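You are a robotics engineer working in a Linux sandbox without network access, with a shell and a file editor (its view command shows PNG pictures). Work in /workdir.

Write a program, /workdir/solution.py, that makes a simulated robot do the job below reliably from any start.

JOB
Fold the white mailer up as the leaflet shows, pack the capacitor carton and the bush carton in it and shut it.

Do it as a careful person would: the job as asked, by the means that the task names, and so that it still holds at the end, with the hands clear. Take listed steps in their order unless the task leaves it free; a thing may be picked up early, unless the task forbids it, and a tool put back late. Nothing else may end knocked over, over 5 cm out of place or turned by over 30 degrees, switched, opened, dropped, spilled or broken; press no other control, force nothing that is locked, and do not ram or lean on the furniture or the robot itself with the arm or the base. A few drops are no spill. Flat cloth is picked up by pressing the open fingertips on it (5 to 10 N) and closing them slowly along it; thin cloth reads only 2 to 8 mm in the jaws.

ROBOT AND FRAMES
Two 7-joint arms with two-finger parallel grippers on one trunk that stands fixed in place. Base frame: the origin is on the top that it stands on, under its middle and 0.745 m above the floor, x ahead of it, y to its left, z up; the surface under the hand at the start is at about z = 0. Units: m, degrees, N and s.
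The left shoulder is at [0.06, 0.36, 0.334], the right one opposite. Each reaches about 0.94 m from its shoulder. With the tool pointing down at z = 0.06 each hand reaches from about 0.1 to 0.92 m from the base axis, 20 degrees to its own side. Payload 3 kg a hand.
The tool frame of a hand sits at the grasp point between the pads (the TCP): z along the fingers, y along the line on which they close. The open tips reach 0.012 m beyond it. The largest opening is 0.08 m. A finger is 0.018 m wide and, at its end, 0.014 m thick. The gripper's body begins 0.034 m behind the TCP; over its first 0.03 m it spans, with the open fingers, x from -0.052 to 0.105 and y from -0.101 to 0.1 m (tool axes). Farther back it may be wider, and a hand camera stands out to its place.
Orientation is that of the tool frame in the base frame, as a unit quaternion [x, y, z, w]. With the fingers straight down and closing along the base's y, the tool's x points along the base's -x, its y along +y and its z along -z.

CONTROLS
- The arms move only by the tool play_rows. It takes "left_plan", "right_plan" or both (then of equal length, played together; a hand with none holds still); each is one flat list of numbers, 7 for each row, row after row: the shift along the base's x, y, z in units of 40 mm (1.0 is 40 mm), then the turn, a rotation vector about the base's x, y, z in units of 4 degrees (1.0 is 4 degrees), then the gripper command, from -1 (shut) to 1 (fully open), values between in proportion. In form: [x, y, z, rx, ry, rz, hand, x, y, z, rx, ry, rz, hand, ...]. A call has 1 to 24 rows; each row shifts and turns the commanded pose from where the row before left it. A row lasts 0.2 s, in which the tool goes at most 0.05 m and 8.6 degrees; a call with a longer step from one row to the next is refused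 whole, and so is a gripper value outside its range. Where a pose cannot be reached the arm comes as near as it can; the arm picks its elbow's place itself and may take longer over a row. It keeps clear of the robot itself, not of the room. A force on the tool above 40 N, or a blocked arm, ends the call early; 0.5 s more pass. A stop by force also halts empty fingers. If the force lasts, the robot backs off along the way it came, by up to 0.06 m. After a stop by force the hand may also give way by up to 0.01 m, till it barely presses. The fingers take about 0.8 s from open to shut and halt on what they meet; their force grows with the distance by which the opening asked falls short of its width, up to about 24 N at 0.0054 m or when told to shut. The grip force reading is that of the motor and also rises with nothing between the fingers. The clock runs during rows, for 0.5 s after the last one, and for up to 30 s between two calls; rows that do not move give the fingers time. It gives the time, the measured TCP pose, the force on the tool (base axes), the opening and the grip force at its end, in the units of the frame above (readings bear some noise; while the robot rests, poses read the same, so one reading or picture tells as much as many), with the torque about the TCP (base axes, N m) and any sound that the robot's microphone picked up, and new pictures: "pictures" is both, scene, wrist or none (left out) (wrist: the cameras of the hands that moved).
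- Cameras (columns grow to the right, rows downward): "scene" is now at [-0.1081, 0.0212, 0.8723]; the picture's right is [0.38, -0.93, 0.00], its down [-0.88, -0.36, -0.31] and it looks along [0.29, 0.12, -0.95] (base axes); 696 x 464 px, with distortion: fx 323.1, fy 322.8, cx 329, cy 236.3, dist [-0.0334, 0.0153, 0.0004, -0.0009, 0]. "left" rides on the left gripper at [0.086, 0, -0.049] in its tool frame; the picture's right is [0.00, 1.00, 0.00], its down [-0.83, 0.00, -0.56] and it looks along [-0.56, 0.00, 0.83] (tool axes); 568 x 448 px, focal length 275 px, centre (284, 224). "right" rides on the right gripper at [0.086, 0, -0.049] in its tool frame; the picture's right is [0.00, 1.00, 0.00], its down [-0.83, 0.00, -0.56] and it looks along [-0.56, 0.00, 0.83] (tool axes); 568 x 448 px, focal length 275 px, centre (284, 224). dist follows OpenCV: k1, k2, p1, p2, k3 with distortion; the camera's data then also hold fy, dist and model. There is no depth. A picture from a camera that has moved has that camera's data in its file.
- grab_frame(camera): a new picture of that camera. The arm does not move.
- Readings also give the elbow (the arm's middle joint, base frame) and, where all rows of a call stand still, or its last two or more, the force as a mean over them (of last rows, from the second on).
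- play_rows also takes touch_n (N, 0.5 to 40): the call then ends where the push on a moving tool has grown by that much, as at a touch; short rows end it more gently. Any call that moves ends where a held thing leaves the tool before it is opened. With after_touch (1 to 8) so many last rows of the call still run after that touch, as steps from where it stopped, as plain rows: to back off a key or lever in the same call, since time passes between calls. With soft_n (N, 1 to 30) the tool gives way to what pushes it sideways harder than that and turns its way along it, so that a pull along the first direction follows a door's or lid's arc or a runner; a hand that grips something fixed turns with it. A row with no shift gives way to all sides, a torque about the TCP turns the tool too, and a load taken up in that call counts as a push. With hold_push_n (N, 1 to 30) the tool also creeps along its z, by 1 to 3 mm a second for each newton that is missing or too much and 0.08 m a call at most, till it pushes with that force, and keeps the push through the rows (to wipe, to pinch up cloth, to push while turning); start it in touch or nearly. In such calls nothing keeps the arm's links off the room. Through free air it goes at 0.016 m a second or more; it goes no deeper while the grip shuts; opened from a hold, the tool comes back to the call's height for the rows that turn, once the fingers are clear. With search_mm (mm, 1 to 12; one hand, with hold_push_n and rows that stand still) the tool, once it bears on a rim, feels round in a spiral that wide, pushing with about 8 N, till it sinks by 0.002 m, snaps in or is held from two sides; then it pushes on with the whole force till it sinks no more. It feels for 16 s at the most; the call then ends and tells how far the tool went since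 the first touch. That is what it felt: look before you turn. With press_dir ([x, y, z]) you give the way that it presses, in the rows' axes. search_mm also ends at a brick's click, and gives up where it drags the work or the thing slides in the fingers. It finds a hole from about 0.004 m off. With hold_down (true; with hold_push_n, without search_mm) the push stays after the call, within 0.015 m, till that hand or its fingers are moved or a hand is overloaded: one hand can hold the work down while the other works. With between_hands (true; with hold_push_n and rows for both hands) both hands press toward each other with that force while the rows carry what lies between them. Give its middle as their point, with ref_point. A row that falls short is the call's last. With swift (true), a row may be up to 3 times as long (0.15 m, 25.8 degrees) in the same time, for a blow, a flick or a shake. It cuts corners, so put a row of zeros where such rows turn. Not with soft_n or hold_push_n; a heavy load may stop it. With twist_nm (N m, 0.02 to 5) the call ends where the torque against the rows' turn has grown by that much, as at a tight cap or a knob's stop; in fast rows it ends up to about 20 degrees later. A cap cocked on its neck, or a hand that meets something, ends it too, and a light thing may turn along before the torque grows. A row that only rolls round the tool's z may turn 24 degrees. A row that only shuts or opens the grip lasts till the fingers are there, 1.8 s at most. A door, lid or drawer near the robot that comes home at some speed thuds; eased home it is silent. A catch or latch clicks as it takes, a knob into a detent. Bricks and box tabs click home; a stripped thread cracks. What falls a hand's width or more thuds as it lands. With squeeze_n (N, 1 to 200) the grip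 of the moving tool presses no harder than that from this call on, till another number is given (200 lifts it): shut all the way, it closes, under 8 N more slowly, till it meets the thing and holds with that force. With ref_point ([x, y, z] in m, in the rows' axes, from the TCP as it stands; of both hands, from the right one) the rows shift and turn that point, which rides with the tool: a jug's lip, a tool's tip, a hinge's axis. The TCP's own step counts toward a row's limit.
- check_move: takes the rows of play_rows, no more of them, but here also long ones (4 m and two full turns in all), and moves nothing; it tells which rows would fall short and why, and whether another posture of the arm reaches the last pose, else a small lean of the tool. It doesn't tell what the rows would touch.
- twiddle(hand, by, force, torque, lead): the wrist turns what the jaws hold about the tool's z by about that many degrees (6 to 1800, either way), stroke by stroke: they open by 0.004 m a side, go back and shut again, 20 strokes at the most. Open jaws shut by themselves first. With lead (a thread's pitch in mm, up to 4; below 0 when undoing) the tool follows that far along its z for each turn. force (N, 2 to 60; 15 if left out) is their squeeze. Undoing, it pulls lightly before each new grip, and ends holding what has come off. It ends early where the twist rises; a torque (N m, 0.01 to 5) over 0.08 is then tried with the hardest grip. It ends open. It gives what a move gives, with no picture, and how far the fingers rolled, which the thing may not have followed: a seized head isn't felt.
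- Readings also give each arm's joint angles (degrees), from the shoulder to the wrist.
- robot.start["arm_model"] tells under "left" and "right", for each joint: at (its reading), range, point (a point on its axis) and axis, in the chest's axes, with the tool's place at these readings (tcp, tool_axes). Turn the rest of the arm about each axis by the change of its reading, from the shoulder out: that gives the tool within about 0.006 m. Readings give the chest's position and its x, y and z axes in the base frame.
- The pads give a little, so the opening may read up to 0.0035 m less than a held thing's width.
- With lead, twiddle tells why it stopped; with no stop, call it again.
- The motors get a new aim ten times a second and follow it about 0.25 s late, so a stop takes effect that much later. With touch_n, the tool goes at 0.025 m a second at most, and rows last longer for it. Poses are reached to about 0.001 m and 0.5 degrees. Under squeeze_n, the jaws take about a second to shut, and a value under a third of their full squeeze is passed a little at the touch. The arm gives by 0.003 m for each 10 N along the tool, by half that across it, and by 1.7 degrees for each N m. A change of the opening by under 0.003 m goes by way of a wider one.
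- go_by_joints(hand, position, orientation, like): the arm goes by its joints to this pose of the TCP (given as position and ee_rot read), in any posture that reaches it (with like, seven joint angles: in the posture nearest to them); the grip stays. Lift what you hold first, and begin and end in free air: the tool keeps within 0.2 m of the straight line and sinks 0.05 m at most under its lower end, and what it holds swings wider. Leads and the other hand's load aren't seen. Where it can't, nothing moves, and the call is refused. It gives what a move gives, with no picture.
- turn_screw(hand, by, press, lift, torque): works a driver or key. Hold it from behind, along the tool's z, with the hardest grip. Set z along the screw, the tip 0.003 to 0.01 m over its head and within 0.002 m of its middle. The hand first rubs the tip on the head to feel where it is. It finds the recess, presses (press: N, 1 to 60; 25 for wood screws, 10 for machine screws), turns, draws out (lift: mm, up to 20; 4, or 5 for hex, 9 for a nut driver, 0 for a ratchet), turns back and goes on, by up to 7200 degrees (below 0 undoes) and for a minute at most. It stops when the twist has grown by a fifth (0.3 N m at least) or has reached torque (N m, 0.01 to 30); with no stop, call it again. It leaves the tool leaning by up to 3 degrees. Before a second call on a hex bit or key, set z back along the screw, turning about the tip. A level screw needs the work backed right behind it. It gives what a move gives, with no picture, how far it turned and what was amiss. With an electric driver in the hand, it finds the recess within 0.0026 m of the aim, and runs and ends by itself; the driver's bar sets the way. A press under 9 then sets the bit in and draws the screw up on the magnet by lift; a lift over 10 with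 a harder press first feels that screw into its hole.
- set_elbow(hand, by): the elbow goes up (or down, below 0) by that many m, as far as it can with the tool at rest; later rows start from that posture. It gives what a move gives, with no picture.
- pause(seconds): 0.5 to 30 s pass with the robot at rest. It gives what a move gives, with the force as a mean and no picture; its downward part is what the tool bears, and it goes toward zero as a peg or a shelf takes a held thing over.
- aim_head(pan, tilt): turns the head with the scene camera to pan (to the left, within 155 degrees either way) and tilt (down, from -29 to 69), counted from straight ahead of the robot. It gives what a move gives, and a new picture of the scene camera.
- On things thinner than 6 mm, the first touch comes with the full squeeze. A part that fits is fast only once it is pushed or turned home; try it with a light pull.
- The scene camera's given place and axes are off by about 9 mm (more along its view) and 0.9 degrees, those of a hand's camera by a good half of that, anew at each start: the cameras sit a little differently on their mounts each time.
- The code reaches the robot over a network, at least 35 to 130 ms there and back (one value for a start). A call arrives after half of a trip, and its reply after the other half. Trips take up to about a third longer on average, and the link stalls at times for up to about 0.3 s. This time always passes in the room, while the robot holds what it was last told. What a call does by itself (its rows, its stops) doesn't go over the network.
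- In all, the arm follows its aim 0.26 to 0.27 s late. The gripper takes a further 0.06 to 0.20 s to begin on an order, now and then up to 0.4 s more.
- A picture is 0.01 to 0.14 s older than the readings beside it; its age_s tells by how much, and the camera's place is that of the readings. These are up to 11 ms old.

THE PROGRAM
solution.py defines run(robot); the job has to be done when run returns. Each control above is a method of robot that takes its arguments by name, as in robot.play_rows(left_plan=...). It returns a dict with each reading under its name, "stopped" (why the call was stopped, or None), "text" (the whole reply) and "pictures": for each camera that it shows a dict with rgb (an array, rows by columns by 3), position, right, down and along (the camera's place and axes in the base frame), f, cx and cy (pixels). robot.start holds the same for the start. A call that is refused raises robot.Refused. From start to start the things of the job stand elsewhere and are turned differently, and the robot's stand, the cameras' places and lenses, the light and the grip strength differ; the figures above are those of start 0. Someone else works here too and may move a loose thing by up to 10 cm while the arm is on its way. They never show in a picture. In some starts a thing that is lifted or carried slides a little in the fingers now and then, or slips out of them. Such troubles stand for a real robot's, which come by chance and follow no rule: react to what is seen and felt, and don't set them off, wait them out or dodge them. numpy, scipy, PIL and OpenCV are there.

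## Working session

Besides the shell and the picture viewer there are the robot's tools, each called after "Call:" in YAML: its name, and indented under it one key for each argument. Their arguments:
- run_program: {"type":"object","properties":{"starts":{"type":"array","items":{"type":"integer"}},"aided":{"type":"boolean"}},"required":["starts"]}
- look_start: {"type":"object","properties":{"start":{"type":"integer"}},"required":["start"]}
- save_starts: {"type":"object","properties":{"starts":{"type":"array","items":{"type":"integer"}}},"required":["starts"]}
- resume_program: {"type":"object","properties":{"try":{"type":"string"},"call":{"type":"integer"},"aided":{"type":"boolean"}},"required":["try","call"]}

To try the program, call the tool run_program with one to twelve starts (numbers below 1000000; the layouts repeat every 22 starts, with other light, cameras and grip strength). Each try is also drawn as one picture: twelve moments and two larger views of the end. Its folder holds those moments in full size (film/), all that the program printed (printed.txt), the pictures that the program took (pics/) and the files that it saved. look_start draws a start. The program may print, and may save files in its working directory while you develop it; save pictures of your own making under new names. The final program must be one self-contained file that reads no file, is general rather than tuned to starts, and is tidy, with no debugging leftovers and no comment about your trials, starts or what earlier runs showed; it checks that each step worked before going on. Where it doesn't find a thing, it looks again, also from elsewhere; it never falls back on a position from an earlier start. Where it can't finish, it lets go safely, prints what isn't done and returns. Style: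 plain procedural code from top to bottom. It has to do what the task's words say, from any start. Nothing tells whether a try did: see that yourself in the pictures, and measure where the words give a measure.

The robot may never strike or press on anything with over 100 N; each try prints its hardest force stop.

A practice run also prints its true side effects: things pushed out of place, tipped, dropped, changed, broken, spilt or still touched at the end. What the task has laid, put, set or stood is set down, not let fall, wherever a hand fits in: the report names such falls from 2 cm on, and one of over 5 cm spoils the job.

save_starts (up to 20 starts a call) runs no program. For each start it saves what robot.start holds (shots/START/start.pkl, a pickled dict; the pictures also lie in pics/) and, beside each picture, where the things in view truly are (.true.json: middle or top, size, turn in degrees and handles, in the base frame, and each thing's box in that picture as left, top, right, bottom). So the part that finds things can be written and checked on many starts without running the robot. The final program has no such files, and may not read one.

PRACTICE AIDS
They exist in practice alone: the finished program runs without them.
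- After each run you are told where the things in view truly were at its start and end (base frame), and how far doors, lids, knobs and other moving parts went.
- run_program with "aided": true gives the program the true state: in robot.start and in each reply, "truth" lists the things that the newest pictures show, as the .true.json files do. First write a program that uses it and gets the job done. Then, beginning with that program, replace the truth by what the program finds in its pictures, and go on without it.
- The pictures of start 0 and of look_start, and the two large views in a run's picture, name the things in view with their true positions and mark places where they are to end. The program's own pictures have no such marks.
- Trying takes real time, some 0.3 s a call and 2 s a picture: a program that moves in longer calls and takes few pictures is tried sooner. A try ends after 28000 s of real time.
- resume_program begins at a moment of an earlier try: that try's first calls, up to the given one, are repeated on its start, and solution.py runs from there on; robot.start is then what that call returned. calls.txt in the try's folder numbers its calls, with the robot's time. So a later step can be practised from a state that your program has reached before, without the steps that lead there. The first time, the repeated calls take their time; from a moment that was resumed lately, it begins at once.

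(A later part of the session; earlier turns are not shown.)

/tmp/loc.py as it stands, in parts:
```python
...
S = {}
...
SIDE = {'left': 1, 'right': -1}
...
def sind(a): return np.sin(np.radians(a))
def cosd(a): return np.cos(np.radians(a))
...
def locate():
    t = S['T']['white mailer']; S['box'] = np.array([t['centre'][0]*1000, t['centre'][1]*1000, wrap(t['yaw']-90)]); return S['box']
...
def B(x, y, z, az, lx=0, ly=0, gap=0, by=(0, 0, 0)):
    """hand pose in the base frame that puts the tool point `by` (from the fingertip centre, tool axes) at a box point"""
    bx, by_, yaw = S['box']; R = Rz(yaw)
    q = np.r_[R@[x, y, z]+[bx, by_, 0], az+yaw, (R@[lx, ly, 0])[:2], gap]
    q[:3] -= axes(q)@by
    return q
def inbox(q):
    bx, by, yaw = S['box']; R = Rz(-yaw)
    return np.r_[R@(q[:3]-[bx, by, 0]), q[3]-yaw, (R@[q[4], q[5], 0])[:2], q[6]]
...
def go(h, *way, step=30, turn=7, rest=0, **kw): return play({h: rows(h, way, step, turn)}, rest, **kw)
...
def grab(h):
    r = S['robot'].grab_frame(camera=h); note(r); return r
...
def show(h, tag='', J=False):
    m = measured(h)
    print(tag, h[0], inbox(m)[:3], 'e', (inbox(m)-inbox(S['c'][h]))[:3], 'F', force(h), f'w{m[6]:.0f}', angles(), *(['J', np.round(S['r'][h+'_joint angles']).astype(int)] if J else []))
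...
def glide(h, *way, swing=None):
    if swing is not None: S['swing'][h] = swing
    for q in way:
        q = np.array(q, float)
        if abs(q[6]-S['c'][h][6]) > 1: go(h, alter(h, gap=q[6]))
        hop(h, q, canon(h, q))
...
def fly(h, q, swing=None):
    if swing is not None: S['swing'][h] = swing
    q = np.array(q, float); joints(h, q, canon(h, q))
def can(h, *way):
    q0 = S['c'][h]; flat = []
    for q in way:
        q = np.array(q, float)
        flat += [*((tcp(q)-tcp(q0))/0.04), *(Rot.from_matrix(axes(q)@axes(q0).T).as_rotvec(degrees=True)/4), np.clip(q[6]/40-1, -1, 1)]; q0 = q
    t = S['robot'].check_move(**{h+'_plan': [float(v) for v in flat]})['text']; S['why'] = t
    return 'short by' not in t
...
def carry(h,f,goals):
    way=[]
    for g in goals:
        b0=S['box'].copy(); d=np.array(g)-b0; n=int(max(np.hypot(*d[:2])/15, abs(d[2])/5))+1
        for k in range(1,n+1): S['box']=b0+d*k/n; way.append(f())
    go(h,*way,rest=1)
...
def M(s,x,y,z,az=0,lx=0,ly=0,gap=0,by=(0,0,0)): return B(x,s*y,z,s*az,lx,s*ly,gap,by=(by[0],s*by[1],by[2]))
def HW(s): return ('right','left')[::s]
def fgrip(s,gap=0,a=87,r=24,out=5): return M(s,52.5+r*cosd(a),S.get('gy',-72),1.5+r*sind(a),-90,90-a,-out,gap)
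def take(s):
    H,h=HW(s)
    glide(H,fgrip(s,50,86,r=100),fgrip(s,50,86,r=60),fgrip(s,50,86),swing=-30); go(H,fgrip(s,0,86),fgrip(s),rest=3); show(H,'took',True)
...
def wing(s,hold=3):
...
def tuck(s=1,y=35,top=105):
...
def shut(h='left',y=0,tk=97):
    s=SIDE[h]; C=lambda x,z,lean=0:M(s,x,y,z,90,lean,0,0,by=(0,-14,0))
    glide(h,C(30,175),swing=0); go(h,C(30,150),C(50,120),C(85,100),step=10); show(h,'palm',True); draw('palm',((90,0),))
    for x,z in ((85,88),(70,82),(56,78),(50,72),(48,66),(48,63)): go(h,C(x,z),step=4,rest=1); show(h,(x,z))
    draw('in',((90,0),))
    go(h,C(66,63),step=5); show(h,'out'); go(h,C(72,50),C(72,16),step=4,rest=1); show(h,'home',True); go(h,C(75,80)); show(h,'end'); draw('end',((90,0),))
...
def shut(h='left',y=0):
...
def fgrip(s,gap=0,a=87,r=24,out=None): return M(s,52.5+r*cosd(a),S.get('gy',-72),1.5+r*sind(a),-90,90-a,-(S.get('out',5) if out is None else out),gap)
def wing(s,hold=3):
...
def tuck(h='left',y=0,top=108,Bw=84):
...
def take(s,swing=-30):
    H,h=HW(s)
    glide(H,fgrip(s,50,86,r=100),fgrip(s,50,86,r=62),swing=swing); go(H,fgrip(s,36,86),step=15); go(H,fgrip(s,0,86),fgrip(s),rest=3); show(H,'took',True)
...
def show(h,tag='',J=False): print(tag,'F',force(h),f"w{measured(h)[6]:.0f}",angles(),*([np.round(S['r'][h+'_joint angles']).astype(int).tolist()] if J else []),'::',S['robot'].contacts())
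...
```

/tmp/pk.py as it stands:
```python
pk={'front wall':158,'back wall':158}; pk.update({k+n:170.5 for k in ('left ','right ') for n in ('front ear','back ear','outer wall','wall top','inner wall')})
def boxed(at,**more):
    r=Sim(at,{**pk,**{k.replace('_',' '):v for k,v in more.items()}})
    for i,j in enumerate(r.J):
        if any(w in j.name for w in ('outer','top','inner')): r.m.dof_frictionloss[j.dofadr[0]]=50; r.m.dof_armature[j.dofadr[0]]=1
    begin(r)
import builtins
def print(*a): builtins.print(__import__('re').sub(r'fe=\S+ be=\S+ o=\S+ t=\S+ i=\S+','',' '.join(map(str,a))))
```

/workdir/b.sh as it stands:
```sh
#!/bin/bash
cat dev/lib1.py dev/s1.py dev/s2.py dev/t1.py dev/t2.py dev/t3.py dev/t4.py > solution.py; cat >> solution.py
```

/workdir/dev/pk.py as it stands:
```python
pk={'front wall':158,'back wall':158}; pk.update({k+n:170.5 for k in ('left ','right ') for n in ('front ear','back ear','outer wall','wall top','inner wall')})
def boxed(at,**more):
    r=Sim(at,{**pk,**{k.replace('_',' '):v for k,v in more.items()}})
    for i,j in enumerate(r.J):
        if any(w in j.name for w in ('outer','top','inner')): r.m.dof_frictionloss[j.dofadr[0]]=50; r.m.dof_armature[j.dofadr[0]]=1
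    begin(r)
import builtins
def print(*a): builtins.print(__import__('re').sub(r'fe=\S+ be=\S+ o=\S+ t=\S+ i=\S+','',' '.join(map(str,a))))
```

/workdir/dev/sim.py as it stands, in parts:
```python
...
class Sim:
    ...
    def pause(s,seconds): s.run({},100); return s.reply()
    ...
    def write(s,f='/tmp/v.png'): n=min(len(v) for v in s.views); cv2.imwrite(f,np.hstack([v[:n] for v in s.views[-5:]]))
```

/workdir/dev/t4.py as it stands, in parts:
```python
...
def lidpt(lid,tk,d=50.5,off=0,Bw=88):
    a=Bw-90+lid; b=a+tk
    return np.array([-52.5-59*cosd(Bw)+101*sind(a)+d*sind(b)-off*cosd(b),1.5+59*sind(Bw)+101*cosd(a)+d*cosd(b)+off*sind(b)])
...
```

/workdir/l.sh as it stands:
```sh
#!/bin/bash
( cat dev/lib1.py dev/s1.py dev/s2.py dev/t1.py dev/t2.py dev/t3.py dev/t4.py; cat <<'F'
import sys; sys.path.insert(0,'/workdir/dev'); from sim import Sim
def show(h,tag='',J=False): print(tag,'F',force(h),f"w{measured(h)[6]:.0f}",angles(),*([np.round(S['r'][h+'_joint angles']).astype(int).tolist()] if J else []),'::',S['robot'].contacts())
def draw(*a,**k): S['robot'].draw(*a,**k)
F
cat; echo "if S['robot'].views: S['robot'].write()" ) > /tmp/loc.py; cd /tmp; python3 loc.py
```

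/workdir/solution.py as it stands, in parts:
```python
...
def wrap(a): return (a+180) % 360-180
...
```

```bash
cd /workdir
cat > /tmp/tail.py <<'E'
def tail():
    S['gy']=-72; S['out']=5; S['gr']=42; take(1); glide('left',[330,200,200,70,0,0,80]); wing(1)
    glide('left',[250,150,170,70,0,0,80]); carry('right',lambda:fgrip(1),[(235,20,0)]); go('right',fgrip(1,36),rest=2); go('right',fgrip(1,36,r=75)); glide('right',[290,-160,140,-70,0,0,80]); show('right','away',True); locate()
    S['gy']=-42; S['out']=0; take(-1); wing(-1); glide('right',[290,-160,160,-70,0,0,80]); carry('left',lambda:fgrip(-1),[(258,10,0)]); go('left',fgrip(-1,36),rest=2); go('left',fgrip(-1,36,r=110)); show('left','up',True)
    glide('left',[290,60,170,90,0,0,36],[250,150,170,70,0,0,36]); show('left','away',True); locate()
    glide('right',[300,-60,235,-90,0,0,80]); tuck('right'); grab('scene'); locate(); shut('right')
E
( cat /tmp/tail.py; cat <<'E' ) | ./l.sh | sed 's/[a-z]*\/.walltop:...//g; s/ F \[[^]]*\]//; s/tilt 0//; s/np.float64//' | cut -c1-200
exec(open('/tmp/pk.py').read())
boxed((235,-65,0)); fly('right',B(20,0,150,0)); tail()
E
```

```text
took w-0 F=90 B=83 @[235.3 -64.9   4.4] 0 tilt 3 [-11, 11, 43, 168, -25, 4, -33] ::  !~r:8
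behind w80 F=90 B=83 @[235.3 -64.9   4.4] 0 tilt 3 [102, -8, -39, 163, 15, 30, -45] ::  !Lpole:-8 !~l:1
90 w51 F=89 B=91 lid=-1 w=75 @[238.4 -63.    8. ] -2 tilt 4 [103, 3, -45, 152, 45, 38, -99] :: L.fin-/+wing:4.9 R.body/lid:3.7 R.body/tuckflap:1.0 R.tip+
again w-0 F=89 B=85 w=41 @[238.8 -62.5   4.3] -2 tilt 3 [101, -7, -49, 162, 37, 44, -159] :: R.body/lid:2.6 R.tip+ !Lpole:2
120 w60 F=89 B=89 w=106 w=-1 @[225.1 -72.1   5.3] 8 tilt 3 [103, 3, -49, 155, 53, 48, -176] :: L.body/+wing:1.2 L.fin+/+wing:3.4 R.body/-wing:0.9 R.body/lid:0.9 R.body/tuckflap:0.4 R.tip+
160 w80 F=89 B=81 w=108 w=-1 @[213.9 -83.    5.1] 17 tilt 3 [105, 3, -47, 155, 60, 46, -179] :: R.tip+ R.tip-
rest w80 F=89 B=80 lid=-1 w=62 w=-1 @[214.3 -82.4   4.4] 17 tilt 3 [101, -6, -50, 160, 29, 39, -153] :: R.tip+ R.tip-
away w80 F=78 B=78 tuck=-1 w=62 @[228.2 -79.5   1.5] 10  [55, -22, -18, 173, -14, 29, -60] :: R.bulge/tuckflap:4.5 R.tip+ R.tip- !~l:4 !Lpole:11 !Lj4:176 !Rj4:173
took w3 F=87 B=78 tuck=-1 w=62 @[227.5 -77.6   1.5] 10  [32, 20, 24, 146, -17, 18, -8] ::  !Lj4:176 !gap26L.blockR.block !~l:1
behind w80 F=87 B=78 tuck=-1 w=62 @[227.5 -77.6   1.5] 10  [13, -33, 44, 174, 45, 47, -92] ::  !R-SHORT:60 !Rj4:174 !~r:1
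90 w50 F=89 B=91 lid=2 w=62 w=73 @[226.8 -76.8   4.8] 10 tilt 2 [-5, -17, 50, 166, 45, 50, -124] :: L.body/lid:1.9 R.fin+/-wing:3.2     !R-SHORT:36 !Rj4:174 !gap13L.blockR.body
again w-0 F=87 B=89 w=62 w=39 @[227.7 -77.3   1.5] 10  [-4, -19, 38, 171, 34, 59, -188] :: L.body/lid:1.0   !gap8L.blockR.body
120 w60 F=87 B=81 w=62 w=113 @[226.2 -75.9   2. ] 9  [-3, -11, 38, 167, 38, 56, -193] :: R.fin-/-wing:2.3 !gap21L.wristR.body
160 w80 F=87 B=80 lid=-6 w=62 w=147 @[225.9 -76.1   1.9] 9  [0, -12, 39, 169, 45, 55, -195] ::  !gap13L.bodyR.body
rest w80 F=87 B=80 w=62 w=84 @[227.3 -76.6   1.5] 10  [-4, -18, 39, 170, 32, 52, -185] ::  !gap12L.bodyR.body
up w36 F=87 B=80 w=62 w=84 @[258.   11.8   1.5] 0  [9, 1, 41, 155, 4, 26, -44] ::  !~r:4 !gap23L.wristR.body !Lleaf:7
away w36 F=87 B=80 w=62 w=84 @[258.   11.8   1.5] 0  [60, -34, -17, 175, -15, 39, -52] ::  !~l:3 !Lj4:175
over w80 F=87 B=80 w=62 w=84 @[258.   11.8   1.5] 0  [84, -3, -21, 148, 28, 50, -48] :: 
fwd w80 F=87 B=91 lid=7 tuck=2 w=62 w=84 @[258.   11.8   1.5] 0  [81, 3, -25, 142, 27, 53, -54] :: R.body/tuckflap:0.2 R.fin+/tuckflap:0.3  
35 w81 F=87 B=87 lid=9 tuck=27 w=62 w=84 @[258.   11.8   1.6] 0  [78, 9, -25, 138, 35, 62, -62] :: R.body/tuckflap:5.9 R.fin+/tuckflap:0.7 R.tip+/tuckflap:3.5   !gap15L.wristR.bulge
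off w80 F=87 B=90 lid=1 tuck=11 w=62 w=84 @[258.   11.8   1.5] 0  [83, -13, -11, 157, -4, 36, -15] :: R.body/tuckflap:5.0 R.fin+/tuckflap:1.5 R.tip+/tuckflap:3.5 !gap15L.wristR.bulge
108 w80 F=87 B=84 lid=4 tuck=106 w=62 w=84 @[258.   11.8   1.5] 0  [83, 2, -19, 149, 31, 44, -52] :: R.body/tuckflap:3.6
rest w80 F=87 B=88 lid=1 tuck=60 w=62 w=84 @[258.   11.8   1.5] 0  [83, -16, -14, 154, -6, 42, -17] :: R.body/tuckflap:1.2
85 w80 F=87 B=88 lid=2 tuck=75 w=62 w=84 @[258.   11.8   1.5] 0  [66, -11, 3, 156, -6, 33, -16] :: R.tip-/tuckflap:1.2 !~r:1
(17, 77) w80 F=87 B=91 lid=12 tuck=81 w=62 w=84 @[258.   11.8   1.5] 0  [63, -6, 3, 156, -15, 28, -11] :: R.tip-/tuckflap:1.3  
(30, 80) w80 F=87 B=91 lid=9 tuck=60 w=62 w=84 @[258.1  11.8   3.1] 0 tilt 2 [58, 0, 5, 155, -44, 23, 13] :: R.body/tuckflap:0.4 R.tip+/lid:0.6 R.tip-/tuckflap:1.1   +
((36, 76, 44, 58), (-23.0)) w82 F=87 B=91 lid=15 tuck=54 w=62 w=84 @[264.6  11.8   1.5] 0  [58, 3, 4, 153, -59, 24, 26] :: R.body/tuckflap:0.6 R.fin-/tuckflap:5.9 R.tip+/lid:11.6  
((44, 90, 43, 55), (-9.0)) w76 F=87 B=91 lid=22 tuck=62 w=62 w=84 @[264.6  11.8   1.5] 0  [53, 5, 6, 153, -25, 19, -7] :: R.body/tuckflap:11.7 R.fin-/tuckflap:9.1 R.tip+/lid:11.5   +1
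((52, 104, 38, 52), (2.0)) w68 F=87 B=91 lid=25 tuck=70 w=62 w=84 @[264.6  11.8   1.5] 0  [47, 8, 12, 150, 1, 23, -31] :: R.body/tuckflap:17.8 R.fin-/tuckflap:9.9 R.tip+/lid:7.7 -inner/-wing:0.4 +inne
((58, 110, 33, 50), (6.0)) w66 F=87 B=91 lid=27 tuck=73 w=62 w=84 @[264.6  11.8   1.5] 0  [45, 9, 14, 149, 8, 26, -38] :: R.body/tuckflap:21.2 R.fin-/tuckflap:9.9 R.tip+/lid:8.4   -inner/-wing:1.3 +in
((67, 108, 25, 50), (6.0)) w66 F=87 B=91 lid=28 tuck=72 w=62 w=85 @[264.6  11.8   1.5] 0  [45, 11, 14, 148, 7, 25, -39] :: R.body/tuckflap:21.5 R.fin-/tuckflap:9.1 R.tip+/lid:13.8   -inner/-wing:1.2 +
((77, 103, 16, 50), (6.0)) w68 F=87 B=91 lid=31 tuck=70 w=62 w=87 @[264.6  11.8   1.4] 0  [45, 12, 13, 148, 6, 24, -38] :: R.body/tuckflap:24.5 R.fin-/tuckflap:7.1 R.tip+/lid:16.9   -inner/-wing:1.1 +
out w82 F=87 B=91 lid=33 tuck=68 w=63 w=87 @[264.6  11.8   1.5] 0  :: R.body/tuckflap:43.1 R.fin-/tuckflap:4.9 R.tip+/lid:20.2   -inner/-wing:0.7 +inner/+wing:98.8 +wing/+outer:60.5 +.2
home w84 F=87 B=91 lid=34 tuck=65 w=67 w=87 @[264.6  11.8   1.4] 0  [44, 16, 12, 146, 5, 23, -39] :: R.body/tuckflap:53.0 R.tip+/lid:24.3   -inner/-wing:0.6 +inner/+wing:113.2 +wing/+outer:83.4 +.9 !R
end w82 F=87 B=91 lid=25 tuck=59 w=67 w=84 @[265.3  11.8   8.6] 0 tilt 8 :: R.body/tuckflap:39.5 R.tip+/lid:27.0   -inner/-wing:0.6 +inner/+wing:112.5 +wing/+outer:81.5 +.0
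```

```bash
cd /workdir; cat >> dev/t4.py <<'E'
def wg(s,gap=0,r=42,a=84): return M(s,52.5+r*cosd(a),-42,1.5+r*sind(a),-90,90-a,0,gap)
def wtake(s):
    H,h=HW(s); glide(H,wg(s,50,75)+[25,0,0,0,0,0,0],swing=-30); go(H,wg(s,50,66),wg(s,36),step=15); go(H,wg(s),rest=3,squeeze_n=200); show(H,'took',True)
def wleave(s):
    H,h=HW(s); go(H,wg(s,36),rest=2); go(H,wg(s,36,70)); glide(H,M(s,85,-75,85,-45,0,0,36),M(s,50,-170,115,-50,0,0,80),swing=0); show(H,'left',True)
def tail():
    wtake(1); glide('left',B(50,170,115,50,gap=80)); wing(1)
    glide('left',[240,175,140,70,15,0,80]); carry('right',lambda:wg(1),[(235,10,0)]); wleave(1); grab('scene'); locate()
    glide('left',M(-1,85,-75,85,-45,0,0,50)); wtake(-1); carry('left',lambda:wg(-1),[(235,25,0)]); wing(-1); glide('right',[290,-160,140,-70,0,0,80]); carry('left',lambda:wg(-1),[(255,-5,0)]); wleave(-1); grab('scene'); locate()
    glide('right',[300,-80,235,-90,0,0,80]); tuck('right'); grab('scene'); locate(); shut('right')
E
./l.sh <<'E' | sed 's/[a-z]*\/.walltop:...//g; s/ F \[[^]]*\]//; s/tilt 0//; s/np.float64//' | cut -c1-200 | grep -v '^(' 
exec(open('/tmp/pk.py').read())
boxed((235,-65,0)); fly('right',B(20,0,150,0)); tail()
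E
```

```text
took w3 F=84 B=83 @[235.  -65.1   1.5] -0  [-9, 14, 47, 161, -27, 15, -27] ::  !~r:3
behind w80 F=84 B=83 @[235.  -65.1   1.5] -0  [102, -8, -39, 163, 15, 30, -45] ::  !Lpole:-32 !~l:1
90 w51 F=88 B=91 lid=3 w=68 @[234.9 -66.2   7.5] 0 tilt 5 [103, 3, -45, 152, 45, 38, -99] :: L.fin-/+wing:4.1 R.body/lid:2.4   !gap10L.bodyR.block
again w-0 F=84 B=87 w=36 @[235.2 -64.9   1.5] -0  [101, -7, -49, 162, 37, 44, -159] :: R.body/lid:1.2   !gap9L.bodyR.block !Lpole:2
120 w60 F=84 B=80 w=115 @[233.8 -66.6   2. ] 1  [103, 3, -49, 155, 53, 48, -176] :: L.fin+/+wing:2.8 !gap23L.bodyR.body
160 w80 F=84 B=80 lid=-6 w=149 @[233.5 -66.4   2.1] 1  [105, 3, -47, 155, 60, 46, -179] ::  !gap12L.bodyR.body
rest w80 F=84 B=80 w=85 @[234.8 -65.5   1.5] 0  [101, -6, -50, 160, 29, 39, -153] ::  !gap12L.bodyR.body
left w80 F=84 B=80 w=85 @[235.    9.6   1.5] 0  [42, -16, 0, 174, 0, 22, -88] ::  !Lpole:0 !~l:3 !Lj4:173 !Rleaf:10 !~r:3 !Rj4:174
took w3 F=84 B=80 w=85 @[235.    9.6   1.5] 0  [8, 17, 37, 154, -20, 17, -26] ::  !Lj4:173 !Lpole:0 !~l:2
behind w80 F=84 B=80 w=85 @[235.2  24.7   1.5] 0  [82, -13, -23, 169, 15, 30, -48] ::  !~r:1
90 w51 F=88 B=91 lid=3 w=85 w=68 @[234.9  26.1   7.5] -0 tilt 5 [88, -3, -34, 158, 39, 36, -98] :: L.body/lid:2.5 R.fin+/-wing:4.1   !gap10L.blockR.body
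again w-0 F=84 B=87 w=85 w=36 @[235.2  24.7   1.7] 0  [86, -12, -41, 167, 31, 43, -159] :: L.body/lid:1.5   !gap8L.blockR.body
120 w60 F=84 B=80 w=85 w=115 @[233.9  26.6   2.2] -1  [92, -3, -43, 160, 47, 45, -176] :: R.fin-/-wing:2.5 !gap23L.bodyR.body
160 w80 F=84 B=80 lid=-6 w=85 w=149 @[233.6  26.4   2.2] -1  [95, -3, -41, 161, 54, 43, -179] ::  !gap12L.bodyR.body
rest w80 F=84 B=80 w=85 w=85 @[234.8  25.3   1.6] -0  [86, -11, -41, 166, 23, 39, -154] ::  !gap12L.bodyR.body
left w80 F=84 B=80 w=80 w=85 @[254.9  -4.7   1.5] -0  [39, -14, 0, 172, 0, 22, -91] :: L.body/+wing:0.6 !~r:3 !Rj4:173 !Lleaf:2 !Lpole:0 !~l:2
over w80 F=84 B=80 w=80 w=85 @[254.9  -4.7   1.5] -0  [80, -6, -18, 151, 27, 50, -48] :: 
fwd w80 F=84 B=91 lid=7 tuck=2 w=80 w=85 @[254.9  -4.7   1.5] -0  [76, 0, -21, 145, 26, 53, -54] :: R.body/tuckflap:0.2 R.fin+/tuckflap:0.3  
35 w81 F=84 B=87 lid=9 tuck=27 w=80 w=85 @[254.9  -4.7   1.6] -0  [75, 7, -22, 141, 33, 60, -62] :: R.body/tuckflap:5.9 R.fin+/tuckflap:0.7 R.tip+/tuckflap:3.5  
off w80 F=84 B=90 lid=1 tuck=11 w=80 w=85 @[254.9  -4.7   1.5] -0  [77, -15, -6, 160, -3, 36, -16] :: R.body/tuckflap:5.0 R.fin+/tuckflap:1.5 R.tip+/tuckflap:3.5
108 w80 F=84 B=84 lid=4 tuck=106 w=80 w=85 @[254.9  -4.7   1.5] -0  [79, 0, -16, 152, 31, 43, -52] :: R.body/tuckflap:3.6
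rest w80 F=84 B=88 lid=1 tuck=60 w=80 w=85 @[254.9  -4.7   1.5] -0  [77, -19, -9, 157, -4, 42, -18] :: R.body/tuckflap:1.2
85 w80 F=84 B=88 lid=2 tuck=75 w=80 w=85 @[254.9  -4.7   1.5] -0  [66, -13, 2, 159, -6, 33, -16] :: R.tip-/tuckflap:1.2 !~r:1
out w86 F=84 B=91 lid=53 tuck=41 w=88 w=88 @[261.4  -4.6   1.5] -0  :: R.fin-/tuckflap:14.5 R.tip+/lid:22.7   -inner/-wing:0.4 +inner/+wing:0.4
home w81 F=84 B=80 lid=98 tuck=-26 w=88 w=88 @[261.3  -4.6   3.7] -0 tilt 2 [44, 14, 11, 148, 6, 21, -41] :: R.fin-/tuckflap:20.3 R.tip+/lid:25.6   -inner/-wing:1.1 +inner/+wing:0.7
end w80 F=84 B=89 lid=51 tuck=45 w=88 w=88 @[261.5  -4.6   1.5] -0  :: R.fin-/tuckflap:2.2 R.tip+/lid:4.6 R.tip-/tuckflap:0.8 -inner/-wing:0.6 +inner/+wing:0.5
```

```bash
cd /workdir; cat >> dev/t4.py <<'E'
def shut(h='left',y=0,V=1,way=((38,68,24,56),(44,76,33,56),(50,95,35,54),(55,110,34,52),(61,113,31,50),(70,110,24,50),(82,103,14,50))):
    s=SIDE[h]; F=lambda p,lean=0,gap=80:M(s,p[0],y,p[1],90,lean,0,gap,by=(0,gap/2,0)); R=lambda x,z,gap=80,lean=0:M(s,x,y,z,90,lean,0,gap,by=(0,-gap/2,0))
    T=lambda lid,tk,d=22:lidpt(lid,tk,d,1.5,89); sh=show if V else lambda *a:0
    def P(lid,tk,d,e):
        f=T(lid,tk,d); v=f-T(lid,0,-e); return F(f,max(-24,np.degrees(np.arctan2(-v[1],v[0]))),min(80,np.hypot(*v)))
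    glide(h,F(T(0,58)+[0,35],-4),swing=0); go(h,F(T(0,58),-4),F(T(5,64),-4),F(T(20,66),-10),F(T(32,67),-20),step=7,rest=1); sh(h,32,True)
    for w in way:
        go(h,P(*w),step=4,turn=3,rest=1); sh(h,(w,int(inbox(P(*w))[4])),True)
    r=T(way[-1][0],0,-way[-1][3]); go(h,R(*r,80,4),step=4,rest=1); sh(h,'out'); go(h,R(r[0]+4,61,80,5),step=3,rest=1); sh(h,'home',True); S['robot'].pause(seconds=10); go(h,R(0,100)); show(h,'end')
E
cat > /tmp/sh.py <<'E'
exec(open('/tmp/pk.py').read())
for mu,dx,w,tk,v in CASES:
    boxed((255,-5,0),left_lid_wing=w,right_lid_wing=w,tuck_flap=tk)
    S['robot'].m.geom('table').friction[0]=mu; S['box'][0]+=dx; shut('right',V=v)
E
( echo "CASES=((.35,3,150,105,1),(.35,-3,150,118,0),(.9,3,178,118,0),(.9,-3,178,105,0),(.9,-3,150,105,0),(.35,-3,178,105,0),(.5,5,160,110,0),(.5,-5,160,110,0))"; cat /tmp/sh.py ) | ./l.sh | sed 's/[a-z]*\/.walltop:...//g; s/ F \[[^]]*\]//; s/tilt 0//; s/np.float64//' | cut -c1-150
```

```text
32 w80 F=83 B=91 lid=2 tuck=61 w=78 w=78 @[255.   -5.    1.5] -0  [55, -5, 9, 158, -47, 24, 17] :: R.body/tuckflap:0.4   !Rpole:11
((38, 68, 24, 56), -24) w72 F=83 B=91 lid=2 tuck=64 w=78 w=78 @[272.5  -5.    1.5] 0  [53, -1, 9, 156, -59, 25, 27] :: R.body/tuckflap:3.1 R.fin-/tuck
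((44, 76, 33, 56), -20) w77 F=83 B=91 lid=13 tuck=59 w=78 w=78 @[272.5  -5.    1.5] 0  [52, 2, 8, 155, -56, 21, 22] :: R.body/tuckflap:8.7 R.fin-/tuck
((50, 95, 35, 54), -6) w75 F=83 B=87 lid=28 tuck=61 w=80 w=80 @[272.5  -5.    1.5] -0  [47, 4, 11, 155, -20, 18, -13] :: R.body/tuckflap:14.2 R.fin-/t
((55, 110, 34, 52), 3) w67 F=83 B=87 lid=30 tuck=69 w=80 w=80 @[272.6  -5.    1.5] 0  [43, 6, 15, 153, 2, 23, -34] :: R.body/tuckflap:20.7 R.fin-/tuck
((61, 113, 31, 50), 7) w73 F=83 B=80 lid=57 tuck=59 w=88 w=88 @[271.9  -5.    8.2] 0 tilt 7 [41, 8, 17, 150, 10, 26, -42] :: R.body/tuckflap:24.9 R.fi
((70, 110, 24, 50), 8) w78 F=83 B=79 lid=67 tuck=48 w=88 w=88 @[271.7  -5.    9.4] 0 tilt 9 [40, 10, 17, 150, 10, 26, -43] :: R.fin-/tuckflap:8.4 R.ti
((82, 103, 14, 50), 8) w82 F=80 B=78 lid=72 tuck=38 w=88 w=88 @[272.1  -5.    6.7] 0 tilt 6 [40, 12, 16, 149, 9, 25, -43] :: R.fin-/tuckflap:12.1 R.ti
out w80 F=80 B=78 lid=102 w=88 w=88 @[270.7  -5.   14.8] 0 tilt 15 :: R.fin-/tuckflap:16.0 R.tip+/lid:19.0 front/tuckflap:1.2 -inner/-wing:0.6 +inner/
home w80 F=80 B=78 lid=103 tuck=-8 w=88 w=88 @[262.7  -5.    6. ] 0 tilt 5 [42, 14, 13, 149, 3, 21, -38] :: R.fin-/tuckflap:3.6 R.tip+/lid:5.9 R.tip-/
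end w80 F=80 B=78 lid=65 tuck=48 w=88 w=88 @[271.2  -5.    1.5] 0  :: R.fin-/tuckflap:1.0 R.tip+/lid:4.3 R.tip-/tuckflap:1.0 front/tuckflap:0.5 -inner
end w80 F=80 B=78 lid=65 tuck=55 w=88 w=88 @[265.9  -5.    1.5] 0  :: R.body/tuckflap:25.7 R.fin-/tuckflap:16.5 R.tip+/lid:20.9 R.tip-/tuckflap:2.0   
end w80 F=81 B=84 lid=58 tuck=42 w=94 w=94 @[268.4  -5.    1.5] 0  :: R.body/tuckflap:13.2 R.fin-/tuckflap:17.0 R.tip+/lid:23.4 R.tip-/tuckflap:2.5   
end w80 F=80 B=91 lid=51 tuck=68 w=94 w=94 @[255.2  -5.    1.5] -0  :: R.tip+/lid:4.8 R.tip-/tuckflap:3.0   front/tuckflap:1.1 !Rpole:7 !Rpost:12
end w80 F=80 B=91 lid=54 tuck=71 w=88 w=88 @[259.   -4.8   1.5] -0  :: R.body/lid:10.3 R.body/tuckflap:4.4 R.tip+/lid:10.7 R.tip-/tuckflap:5.0   front
end w80 F=80 B=91 lid=51 tuck=67 w=94 w=94 @[256.9  -5.    1.5] 0  :: R.tip+/lid:3.8 R.tip-/tuckflap:2.4   front/tuckflap:1.2 !Rpole:7 !Rpost:12
end w80 F=81 B=78 lid=62 tuck=44 w=90 w=89 @[276.7  -5.    1.5] 0  :: R.body/tuckflap:13.6 R.fin-/tuckflap:16.3 R.tip+/lid:21.9 R.tip-/tuckflap:1.1   
end w80 F=80 B=91 lid=51 tuck=69 w=88 w=88 @[255.9  -5.    1.5] 0  :: R.tip+/lid:6.7 R.tip-/tuckflap:4.3   front/tuckflap:1.1 -inner/-wing:0.7 +inner/
```

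```bash
cd /workdir; python3 - <<'E'
s=open('dev/t4.py').read()
s=s.replace("glide(h,F(T(0,58)+[0,35],-4),swing=0); go(h,F(T(0,58),-4),F(T(5,64),-4),F(T(20,66),-10),F(T(32,67),-20),step=7,rest=1)","glide(h,F((-80,205),0),swing=0); go(h,F((-76,174),0),F(T(3,58,24)-[14,0],0),F(T(15,60,24)-[14,1],-6),F(T(24,62,11),-10),F(T(34,63,14),-20),step=7,rest=1)")
open('dev/t4.py','w').write(s)
E
( echo "CASES=((.35,-3,178,105,1),(.35,3,150,105,0),(.9,3,178,118,0),(.5,0,160,110,0))"; cat /tmp/sh.py ) | ./l.sh | sed 's/[a-z]*\/.walltop:...//g; s/ F \[[^]]*\]//; s/tilt 0.*:://; s/ -5\. *1.5//' | cut -c1-170
```

```text
32 w80 F=83 B=91 lid=31 tuck=65 w=94 w=94 @[259.6 ] -0  R.tip-/tuckflap:2.2   !Rpole:-14 !Rpost:3
((38, 68, 24, 56), -24) w70 F=83 B=91 lid=39 tuck=64 w=94 w=94 @[259.6 ] -0  R.tip-/tuckflap:1.9  
((44, 76, 33, 56), -20) w73 F=83 B=91 lid=50 tuck=64 w=94 w=94 @[259.6 ] -0  R.tip-/tuckflap:1.0  
((50, 95, 35, 54), -6) w64 F=83 B=91 lid=62 tuck=64 w=94 w=94 @[248.  ] -0  R.tip-/tuckflap:1.2  
((55, 110, 34, 52), 3) w54 F=83 B=91 lid=67 tuck=64 w=94 w=94 @[236.1 ] -0  R.tip-/tuckflap:0.9  
((61, 113, 31, 50), 7) w50 F=83 B=91 lid=68 tuck=64 w=94 w=94 @[229.9 ] -0  R.tip-/tuckflap:1.0  
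((70, 110, 24, 50), 8) w50 F=83 B=91 lid=73 tuck=59 w=94 w=94 @[230.2 ] -0  R.tip+/lid:0.9 R.tip-/tuckflap:0.6  
((82, 103, 14, 50), 8) w51 F=83 B=91 lid=81 tuck=52 w=94 w=94 @[230.9 ] 0  R.tip+/lid:1.5   front/tuckflap:0.4
out w80 F=83 B=91 lid=82 tuck=52 w=94 w=94 @[231.2 ] 0  R.tip+/lid:1.5   front/tuckflap:0.4
home w80 F=91 B=91 lid=86 tuck=46 w=94 w=94 @[232.7 ] 0  R.tip+/lid:4.7     front/tuckflap:2.7
end w80 F=91 B=91 lid=57 tuck=49 w=94 w=94 @[242.9 ] -0  R.tip+/lid:4.6     front/tuckflap:2.7
end w80 F=80 B=91 lid=54 tuck=72 w=88 w=88 @[267.7  -5.1   1.5] -0  R.body/lid:10.7 R.body/tuckflap:3.6 R.tip+/lid:9.5 R.tip-/tuckflap:4.5   front/tuckflap:0.9 -inner/-wi
end w80 F=80 B=91 lid=54 tuck=67 w=94 w=94 @[254.6 ] -0  R.tip+/lid:2.3 R.tip-/tuckflap:1.7   front/tuckflap:1.1 !Rpole:-10 !Rpost:3
end w80 F=91 B=91 lid=60 tuck=52 w=88 w=88 @[237.4 ] 0  R.tip+/lid:4.8 R.tip-/tuckflap:1.4     front/tuckflap:2.7 -inner/-wing:0.7 +inner/+wing:0.7 !Rpole:-12 !Rpost:3
```

```bash
cd /workdir; python3 - <<'E'
s=open('dev/t4.py').read()
s=s.replace("way=((38,68,24,56),(44,76,33,56),(50,95,35,54),(55,110,34,52),(61,113,31,50),(70,110,24,50),(82,103,14,50))","way=((47,52,38,52),(47,72,40,52),(47,92,36,52),(49,106,31,52),(55,113,27,52),(63,113,23,52),(73,109,17,52),(83,103,11,52))").replace("return F(f,max(-24,np.degrees(np.arctan2(-v[1],v[0]))),min(80,np.hypot(*v)))","return R(*(f-v),min(80,np.hypot(*v)),np.degrees(np.arctan2(-v[1],v[0])))")
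open('dev/t4.py','w').write(s)
E
sed -i 's/255,-5,0/258,15,0/' /tmp/sh.py
( echo "CASES=((.35,-3,178,105,1),(.35,3,150,105,0),(.9,3,178,118,0),(.5,0,160,110,0),(.9,-3,150,105,0),(.5,5,160,110,0),(.5,-5,160,110,0))"; cat /tmp/sh.py ) | ./l.sh | sed 's/[a-z]*\/.walltop:...//g; s/ F \[[^]]*\]//; s/tilt 0.*:://; s/ 15\. *1.5//' | cut -c1-140
```

```text
32 w80 F=83 B=91 lid=31 tuck=65 w=94 w=94 @[262.6 ] -0  R.tip-/tuckflap:2.2   !Rpole:-1 !Rpost:-14
((47, 52, 38, 52), -22) w80 F=83 B=91 lid=41 tuck=66 w=94 w=94 @[261.6 ] -0  R.tip-/tuckflap:1.9  
((47, 72, 40, 52), -13) w77 F=83 B=91 lid=45 tuck=76 w=94 w=94 @[260.5 ] -0  R.tip-/tuckflap:0.9  
((47, 92, 36, 52), -8) w65 F=83 B=91 lid=48 tuck=81 w=94 w=94 @[248.2 ] -0  R.tip+/lid:0.9 R.tip-/tuckflap:1.1  
((49, 106, 31, 52), -6) w56 F=83 B=91 lid=52 tuck=86 w=94 w=94 @[244.4 ] -0  R.tip+/lid:1.3 R.tip-/tuckflap:1.6  
((55, 113, 27, 52), -3) w51 F=83 B=91 lid=61 tuck=73 w=94 w=94 @[238.  ] -0  R.tip+/lid:1.2 R.tip-/tuckflap:1.7  
((63, 113, 23, 52), 0) w50 F=83 B=91 lid=67 tuck=69 w=94 w=94 @[238.  ] 0  R.tip+/lid:0.8 R.tip-/tuckflap:1.0  
((73, 109, 17, 52), 2) w51 F=83 B=91 lid=74 tuck=59 w=94 w=94 @[238.4 ] 0  R.tip+/lid:1.1 R.tip-/tuckflap:0.6  
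((83, 103, 11, 52), 5) w53 F=83 B=91 lid=81 tuck=52 w=94 w=94 @[238.7 ] -0  R.tip+/lid:1.7   front/tuckflap:0.4
out w80 F=83 B=91 lid=82 tuck=51 w=94 w=94 @[238.8 ] 0  R.tip+/lid:1.6   front/tuckflap:0.4
home w80 F=91 B=91 lid=86 tuck=47 w=94 w=94 @[240.6 ] 0  R.tip+/lid:4.5     front/tuckflap:2.3
end w80 F=91 B=91 lid=54 tuck=49 w=94 w=94 @[253.  ] 0  R.tip+/lid:4.5     front/tuckflap:2.3
end w80 F=81 B=90 lid=39 tuck=67 w=88 w=88 @[282.3 ] 0  R.body/lid:3.6 R.body/tuckflap:31.3 R.fin-/tuckflap:16.4 R.tip+/lid:35.4 R.tip-/tuck
end w80 F=80 B=91 lid=54 tuck=67 w=94 w=94 @[257.6 ] 0  R.tip+/lid:5.0 R.tip-/tuckflap:4.4   front/tuckflap:1.1 !Rpole:3 !Rpost:-13 !Rleaf:1
end w80 F=80 B=91 lid=89 tuck=88 w=88 w=88 @[258.4 ] -0  R.tip+/lid:3.4 R.tip-/tuckflap:2.7   front/tuckflap:1.1 -inner/-wing:0.7 +inner/+wi
end w80 F=83 B=91 lid=38 tuck=66 w=88 w=88 @[276.3 ] 0  R.body/lid:3.3 R.body/tuckflap:22.8 R.fin-/tuckflap:12.6 R.tip+/lid:36.5 R.tip-/tuck
end w80 F=80 B=91 lid=89 tuck=88 w=88 w=88 @[259.6 ] -0  R.tip+/lid:2.8 R.tip-/tuckflap:2.3   front/tuckflap:1.3 -inner/-wing:0.7 +inner/+wi
end w80 F=80 B=91 lid=51 tuck=66 w=88 w=88 @[256.9 ] -0  R.tip+/lid:4.1 R.tip-/tuckflap:2.7   front/tuckflap:1.1 -inner/-wing:0.7 +inner/+wi
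```

```bash
cd /workdir; cat >> dev/t4.py <<'E'
def thing(n):
    t=S['T'][n]; return np.array(t['centre'][:2])*1000,t['yaw']
def pack(n,c,az,lean,y):
    h='right'; P=lambda z,g=80:np.array([c[0]+z*sind(lean)*cosd(az),c[1]+z*sind(lean)*sind(az),8+z,az,lean*cosd(az),lean*sind(az),g])
    glide(h,[290,100,170,-20,0,0,80],[200,130,170,-45,0,0,80],swing=0)
    go(h,P(60)); grab(h); go(h,P(25),P(0),step=15); show(h,'down',True); go(h,P(0,0),rest=3,squeeze_n=12); show(h,'grip'); go(h,P(60,0),rest=4); show(h,'up',True)
    if lean:
        c=(160,190); az=-40; go(h,P(40,0)); go(h,P(2,0),step=10,rest=1); go(h,P(2),rest=2); go(h,P(60)); lean=0; go(h,P(80)); grab(h); c,a=thing(n); print(c,a)
        go(h,P(25),P(0),step=15); go(h,P(0,0),rest=3,squeeze_n=12); go(h,P(60,0),rest=4); show(h,'up',True)
    go(h,[220,170,170,-30,0,0,0],[300,120,170,-10,0,0,0],B(40,y,120,0)); grab(h); locate()
    go(h,B(4,y,90,0),B(4,y,30,0),step=20); go(h,B(4,y,17,0),step=3,rest=2); show(h,'in',True); go(h,B(4,y,17,0,gap=47),rest=3); show(h,'let'); go(h,B(4,y,90,0,gap=47),B(30,y,130,0,gap=70)); grab(h); print(thing(n))
E
./b.sh <<'E'
def main():
    S['gy']=-64; S['c']['right'][6]=36
    glide('right',[330,-170,130,-20,0,0,80]); carry('left',lambda:fgrip(-1),[(235,-65,0)])
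    go('left',fgrip(-1,30),rest=1); go('left',fgrip(-1,30,r=80)); glide('left',[300,120,170,70,0,0,80],[420,300,260,50,0,0,80],swing=0); show('left','park',True)
    grab('scene'); locate(); glide('right',B(50,-20,140,0,gap=80)); 
    pack('bush carton',(170,215),-39,0.01,-27); raise Stop
def main():
    S['gy']=-64; S['c']['right'][6]=36
    glide('right',[330,-170,130,-20,0,0,80]); carry('left',lambda:fgrip(-1),[(235,-65,0)])
    go('left',fgrip(-1,30),rest=1); go('left',fgrip(-1,30,r=80)); glide('left',[300,120,170,70,0,0,80],[400,260,240,90,0,0,80]); fly('left',[200,680,240,150,0,0,80],swing=0); show('left','park',True)
    grab('scene'); locate(); glide('right',B(50,-20,140,0,gap=80)); 
    pack('capacitor carton',(35,228),-55,30,27)
E
python3 - <<'E'
s=open('/workdir/solution.py').read()
s=s.replace("c=(160,190); az=-40;","c=(130,120) if lean>20 else (150,150); az=-40 if lean>20 else -110;").replace("c,a=thing(n); print(c,a)","c,a=thing(n); az=-30+wrap(2*(a+30))/2; print(c,a); go(h,P(80))")
s+="    pack('bush carton',(170,215),-39,0.01,-27); tail()\n"
open('/workdir/solution.py','w').write(s)
E
```

```text
(no output)
```

Call:
look_start:
  start: 4

```text
time_s: 0.0
left_position: [0.4479, 0.336, 0.3193]
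left_ee_rot: [0.0, 1.0, 0.0, 0.0]
left_ft_force: [-0.2, 0.5, -0.5]
left_wrist_torque: [0.01, -0.01, 0.04]
left_width: 0.0803
left_finger_force: 0.1
left_joint angles: [2.7, -27.2, 0.8, 148.1, 0.4, 59.1, 3.2]
left_elbow: [-0.01, 0.3582, 0.6528]
right_position: [0.512, -0.1165, 0.305]
right_ee_rot: [0.0, 1.0, 0.0, 0.0]
right_ft_force: [-0.3, 0.5, 1.4]
right_wrist_torque: [-0.01, 0.01, 0.03]
right_width: 0.0799
right_finger_force: 0.2
right_joint angles: [-4.4, -4.8, 32.3, 127.6, 3.1, 56.6, 26.0]
right_elbow: [0.1074, -0.3188, 0.6538]
chest position: [-0.0001, -0.0001, 0.3343]
chest axes: [[1.0, 0.0, 0.0], [0.0, 1.0, 0.0], [0.0, 0.0, 1.0]]
head pan, tilt: [20.5, 65.2]
pictures: runs/097_start4/pics/000_scene.png, runs/097_start4/pics/000_right.png, runs/097_start4/pics/000_left.png
```

View /workdir/runs/097_start4/pics/000_scene.png

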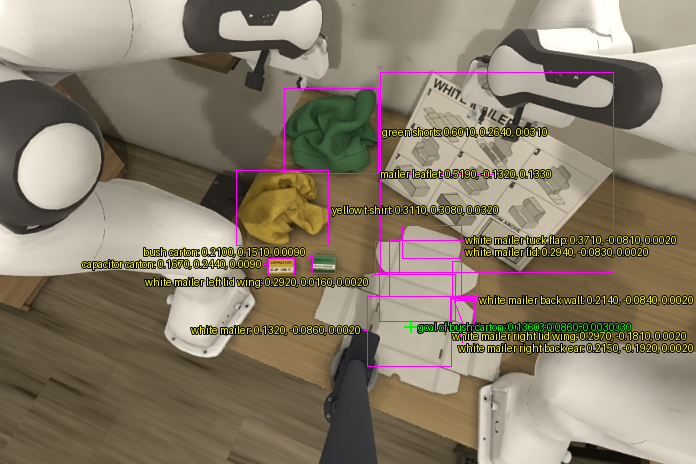

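Call:
resume_program:
  try: "089_start0"
  call: 217
  aided: true

```text
start 0: the program ran to its end; ended at 460 s after 11 calls; force stops 1, the hardest at 40 N; side effects: none; picture: runs/098_start0/film.png
truly, at the start (base frame, m): white mailer middle [0.19, -0.055, 0.002], turned 111.0 degrees; capacitor carton middle [0.035, 0.228, 0.009], turned -47.0 degrees; white mailer inside top [0.187, -0.057, 0.003], turned 111.0 degrees; bush carton middle [0.17, 0.215, 0.009], turned -129.0 degrees; mailer leaflet middle [0.495, -0.199, 0.133], turned -80.0 degrees; yellow t-shirt middle [0.311, 0.308, 0.032], its own corners (two of the hem, then the upper outer ends) [[0.29, 0.365, 0.001], [0.337, 0.315, 0.001], [0.301, 0.202, 0.004], [0.275, 0.28, 0.001]], the middle of its top edge [0.278, 0.293, 0.059], 18% lying open; switch base leaflet middle [0.579, 0.662, 0.468], turned -90.0 degrees; green shorts middle [0.601, 0.264, 0.031], its own corners (two of the hem, then the upper outer ends) [[0.638, 0.233, 0.001], [0.675, 0.33, 0.002], [0.484, 0.33, 0.002], [0.559, 0.211, 0.002]], the middle of its top edge [0.5, 0.178, 0.001], 22% lying open; white mailer left front ear middle [0.304, -0.127, 0.002], turned to -0.0 degrees (shut 90.0, open 0.0); white mailer front wall middle [0.267, -0.026, 0.002], turned to 0.0 degrees (shut 90.0, open 0.0); white mailer right front ear middle [0.227, 0.075, 0.002], turned to -0.0 degrees (shut 90.0, open 0.0); white mailer left outer wall middle [0.233, -0.165, 0.002], turned to -0.0 degrees (shut 90.0, open 0.0); white mailer left wall top middle [0.245, -0.196, 0.002], turned to 0.0 degrees (shut 90.0, open 0.0); white mailer left inner wall middle [0.256, -0.226, 0.002], turned to 0.0 degrees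 (shut 90.0, open 0.0)
truly, at the end (base frame, m): white mailer middle [0.234, -0.064, 0.002], turned 90.0 degrees; capacitor carton middle [0.035, 0.228, 0.009], turned -47.0 degrees; white mailer inside top [0.23, -0.064, 0.003], turned 90.0 degrees; bush carton middle [0.17, 0.215, 0.009], turned -129.0 degrees; white mailer left wall top middle [0.235, -0.149, 0.061], turned to 76.1 degrees (shut 90.0, open 0.0); white mailer left front ear middle [0.266, -0.149, 0.031], turned to 89.4 degrees (shut 90.0, open 0.0); white mailer left inner wall middle [0.235, -0.145, 0.033], turned to 103.0 degrees (shut 90.0, open 0.0); white mailer left outer wall middle [0.235, -0.152, 0.031], turned to 89.6 degrees (shut 90.0, open 0.0); white mailer front wall middle [0.289, -0.063, 0.031], turned to 86.5 degrees (shut 90.0, open 0.0); white mailer left lid wing middle [0.168, -0.163, 0.111], turned to -0.5 degrees (shut 90.0, open 0.0); white mailer left back ear middle [0.202, -0.149, 0.032], turned to 89.4 degrees (shut 90.0, open 0.0); white mailer lid middle [0.168, -0.064, 0.111], turned to -0.7 degrees (shut 90.0, open 0.0); mailer leaflet middle [0.529, -0.197, 0.133], turned -89.0 degrees; white mailer tuck flap middle [0.157, -0.064, 0.187], turned to -0.0 degrees (shut 90.0, open 0.0); white mailer back wall middle [0.178, -0.064, 0.031], turned to 82.9 degrees (shut 90.0, open 0.0); white mailer right wall top middle [0.234, 0.022, 0.061], turned to 77.4 degrees (shut 90.0, open 0.0)
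truly, parts that move: white mailer left front ear turns from 90 (shut) to 0 (open) degrees: -0 at the start, -0 to 89.4 on the way, 89.4 at the end; white mailer front wall turns from 90 (shut) to 0 (open) degrees: 0 at the start, 0 to 86.5 on the way, 86.5 at the end; white mailer right front ear turns from 90 (shut) to 0 (open) degrees: -0 at the start, -0 to 89.4 on the way, 89.4 at the end; white mailer left outer wall turns from 90 (shut) to 0 (open) degrees: -0 at the start, -0 to 89.6 on the way, 89.6 at the end; white mailer left wall top turns from 90 (shut) to 0 (open) degrees: 0 at the start, 0 to 76.1 on the way, 76.1 at the end; white mailer left inner wall turns from 90 (shut) to 0 (open) degrees: 0 at the start, 0 to 103 on the way, 103 at the end; white mailer right inner wall turns from 90 (shut) to 0 (open) degrees: 101.7 at the start, 101.7 to 101.7 on the way, 101.7 at the end; white mailer right outer wall turns from 90 (shut) to 0 (open) degrees: 89.6 at the start, 89.6 to 89.6 on the way, 89.6 at the end
   !! stopped (left hand): the force on the tool passed its limit at 40 N (the readings are from after the stop); the commanded pose is now the measured one
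ABORT l [175.6 457.9 239.7] e [0. 0. 0.] F [-0.3 -2.8  0.7] w80 F=86 B=83 lid=-1 @[234. -64.   2.] 0 tilt 0 J [ -5 -28   0 160   0  49 -80]
```

```bash
cd /workdir; python3 - <<'E'
s=open('/workdir/solution.py').read()
s=s.replace("[400,260,240,90,0,0,80]); fly('left',[200,680,240,150,0,0,80],swing=0)","[430,260,330,90,0,0,80],swing=0)")
s=s.replace("[290,100,170,-20,0,0,80],[200,130,170,-45,0,0,80]","[290,100,130,-20,0,0,80],[220,160,130,-45,0,0,80]").replace("[220,170,170,-30,0,0,0],[300,120,170,-10,0,0,0]","[220,170,130,-30,0,0,0],[290,110,130,-10,0,0,0]")
open('/workdir/solution.py','w').write(s)
E
```

```text
(no output)
```

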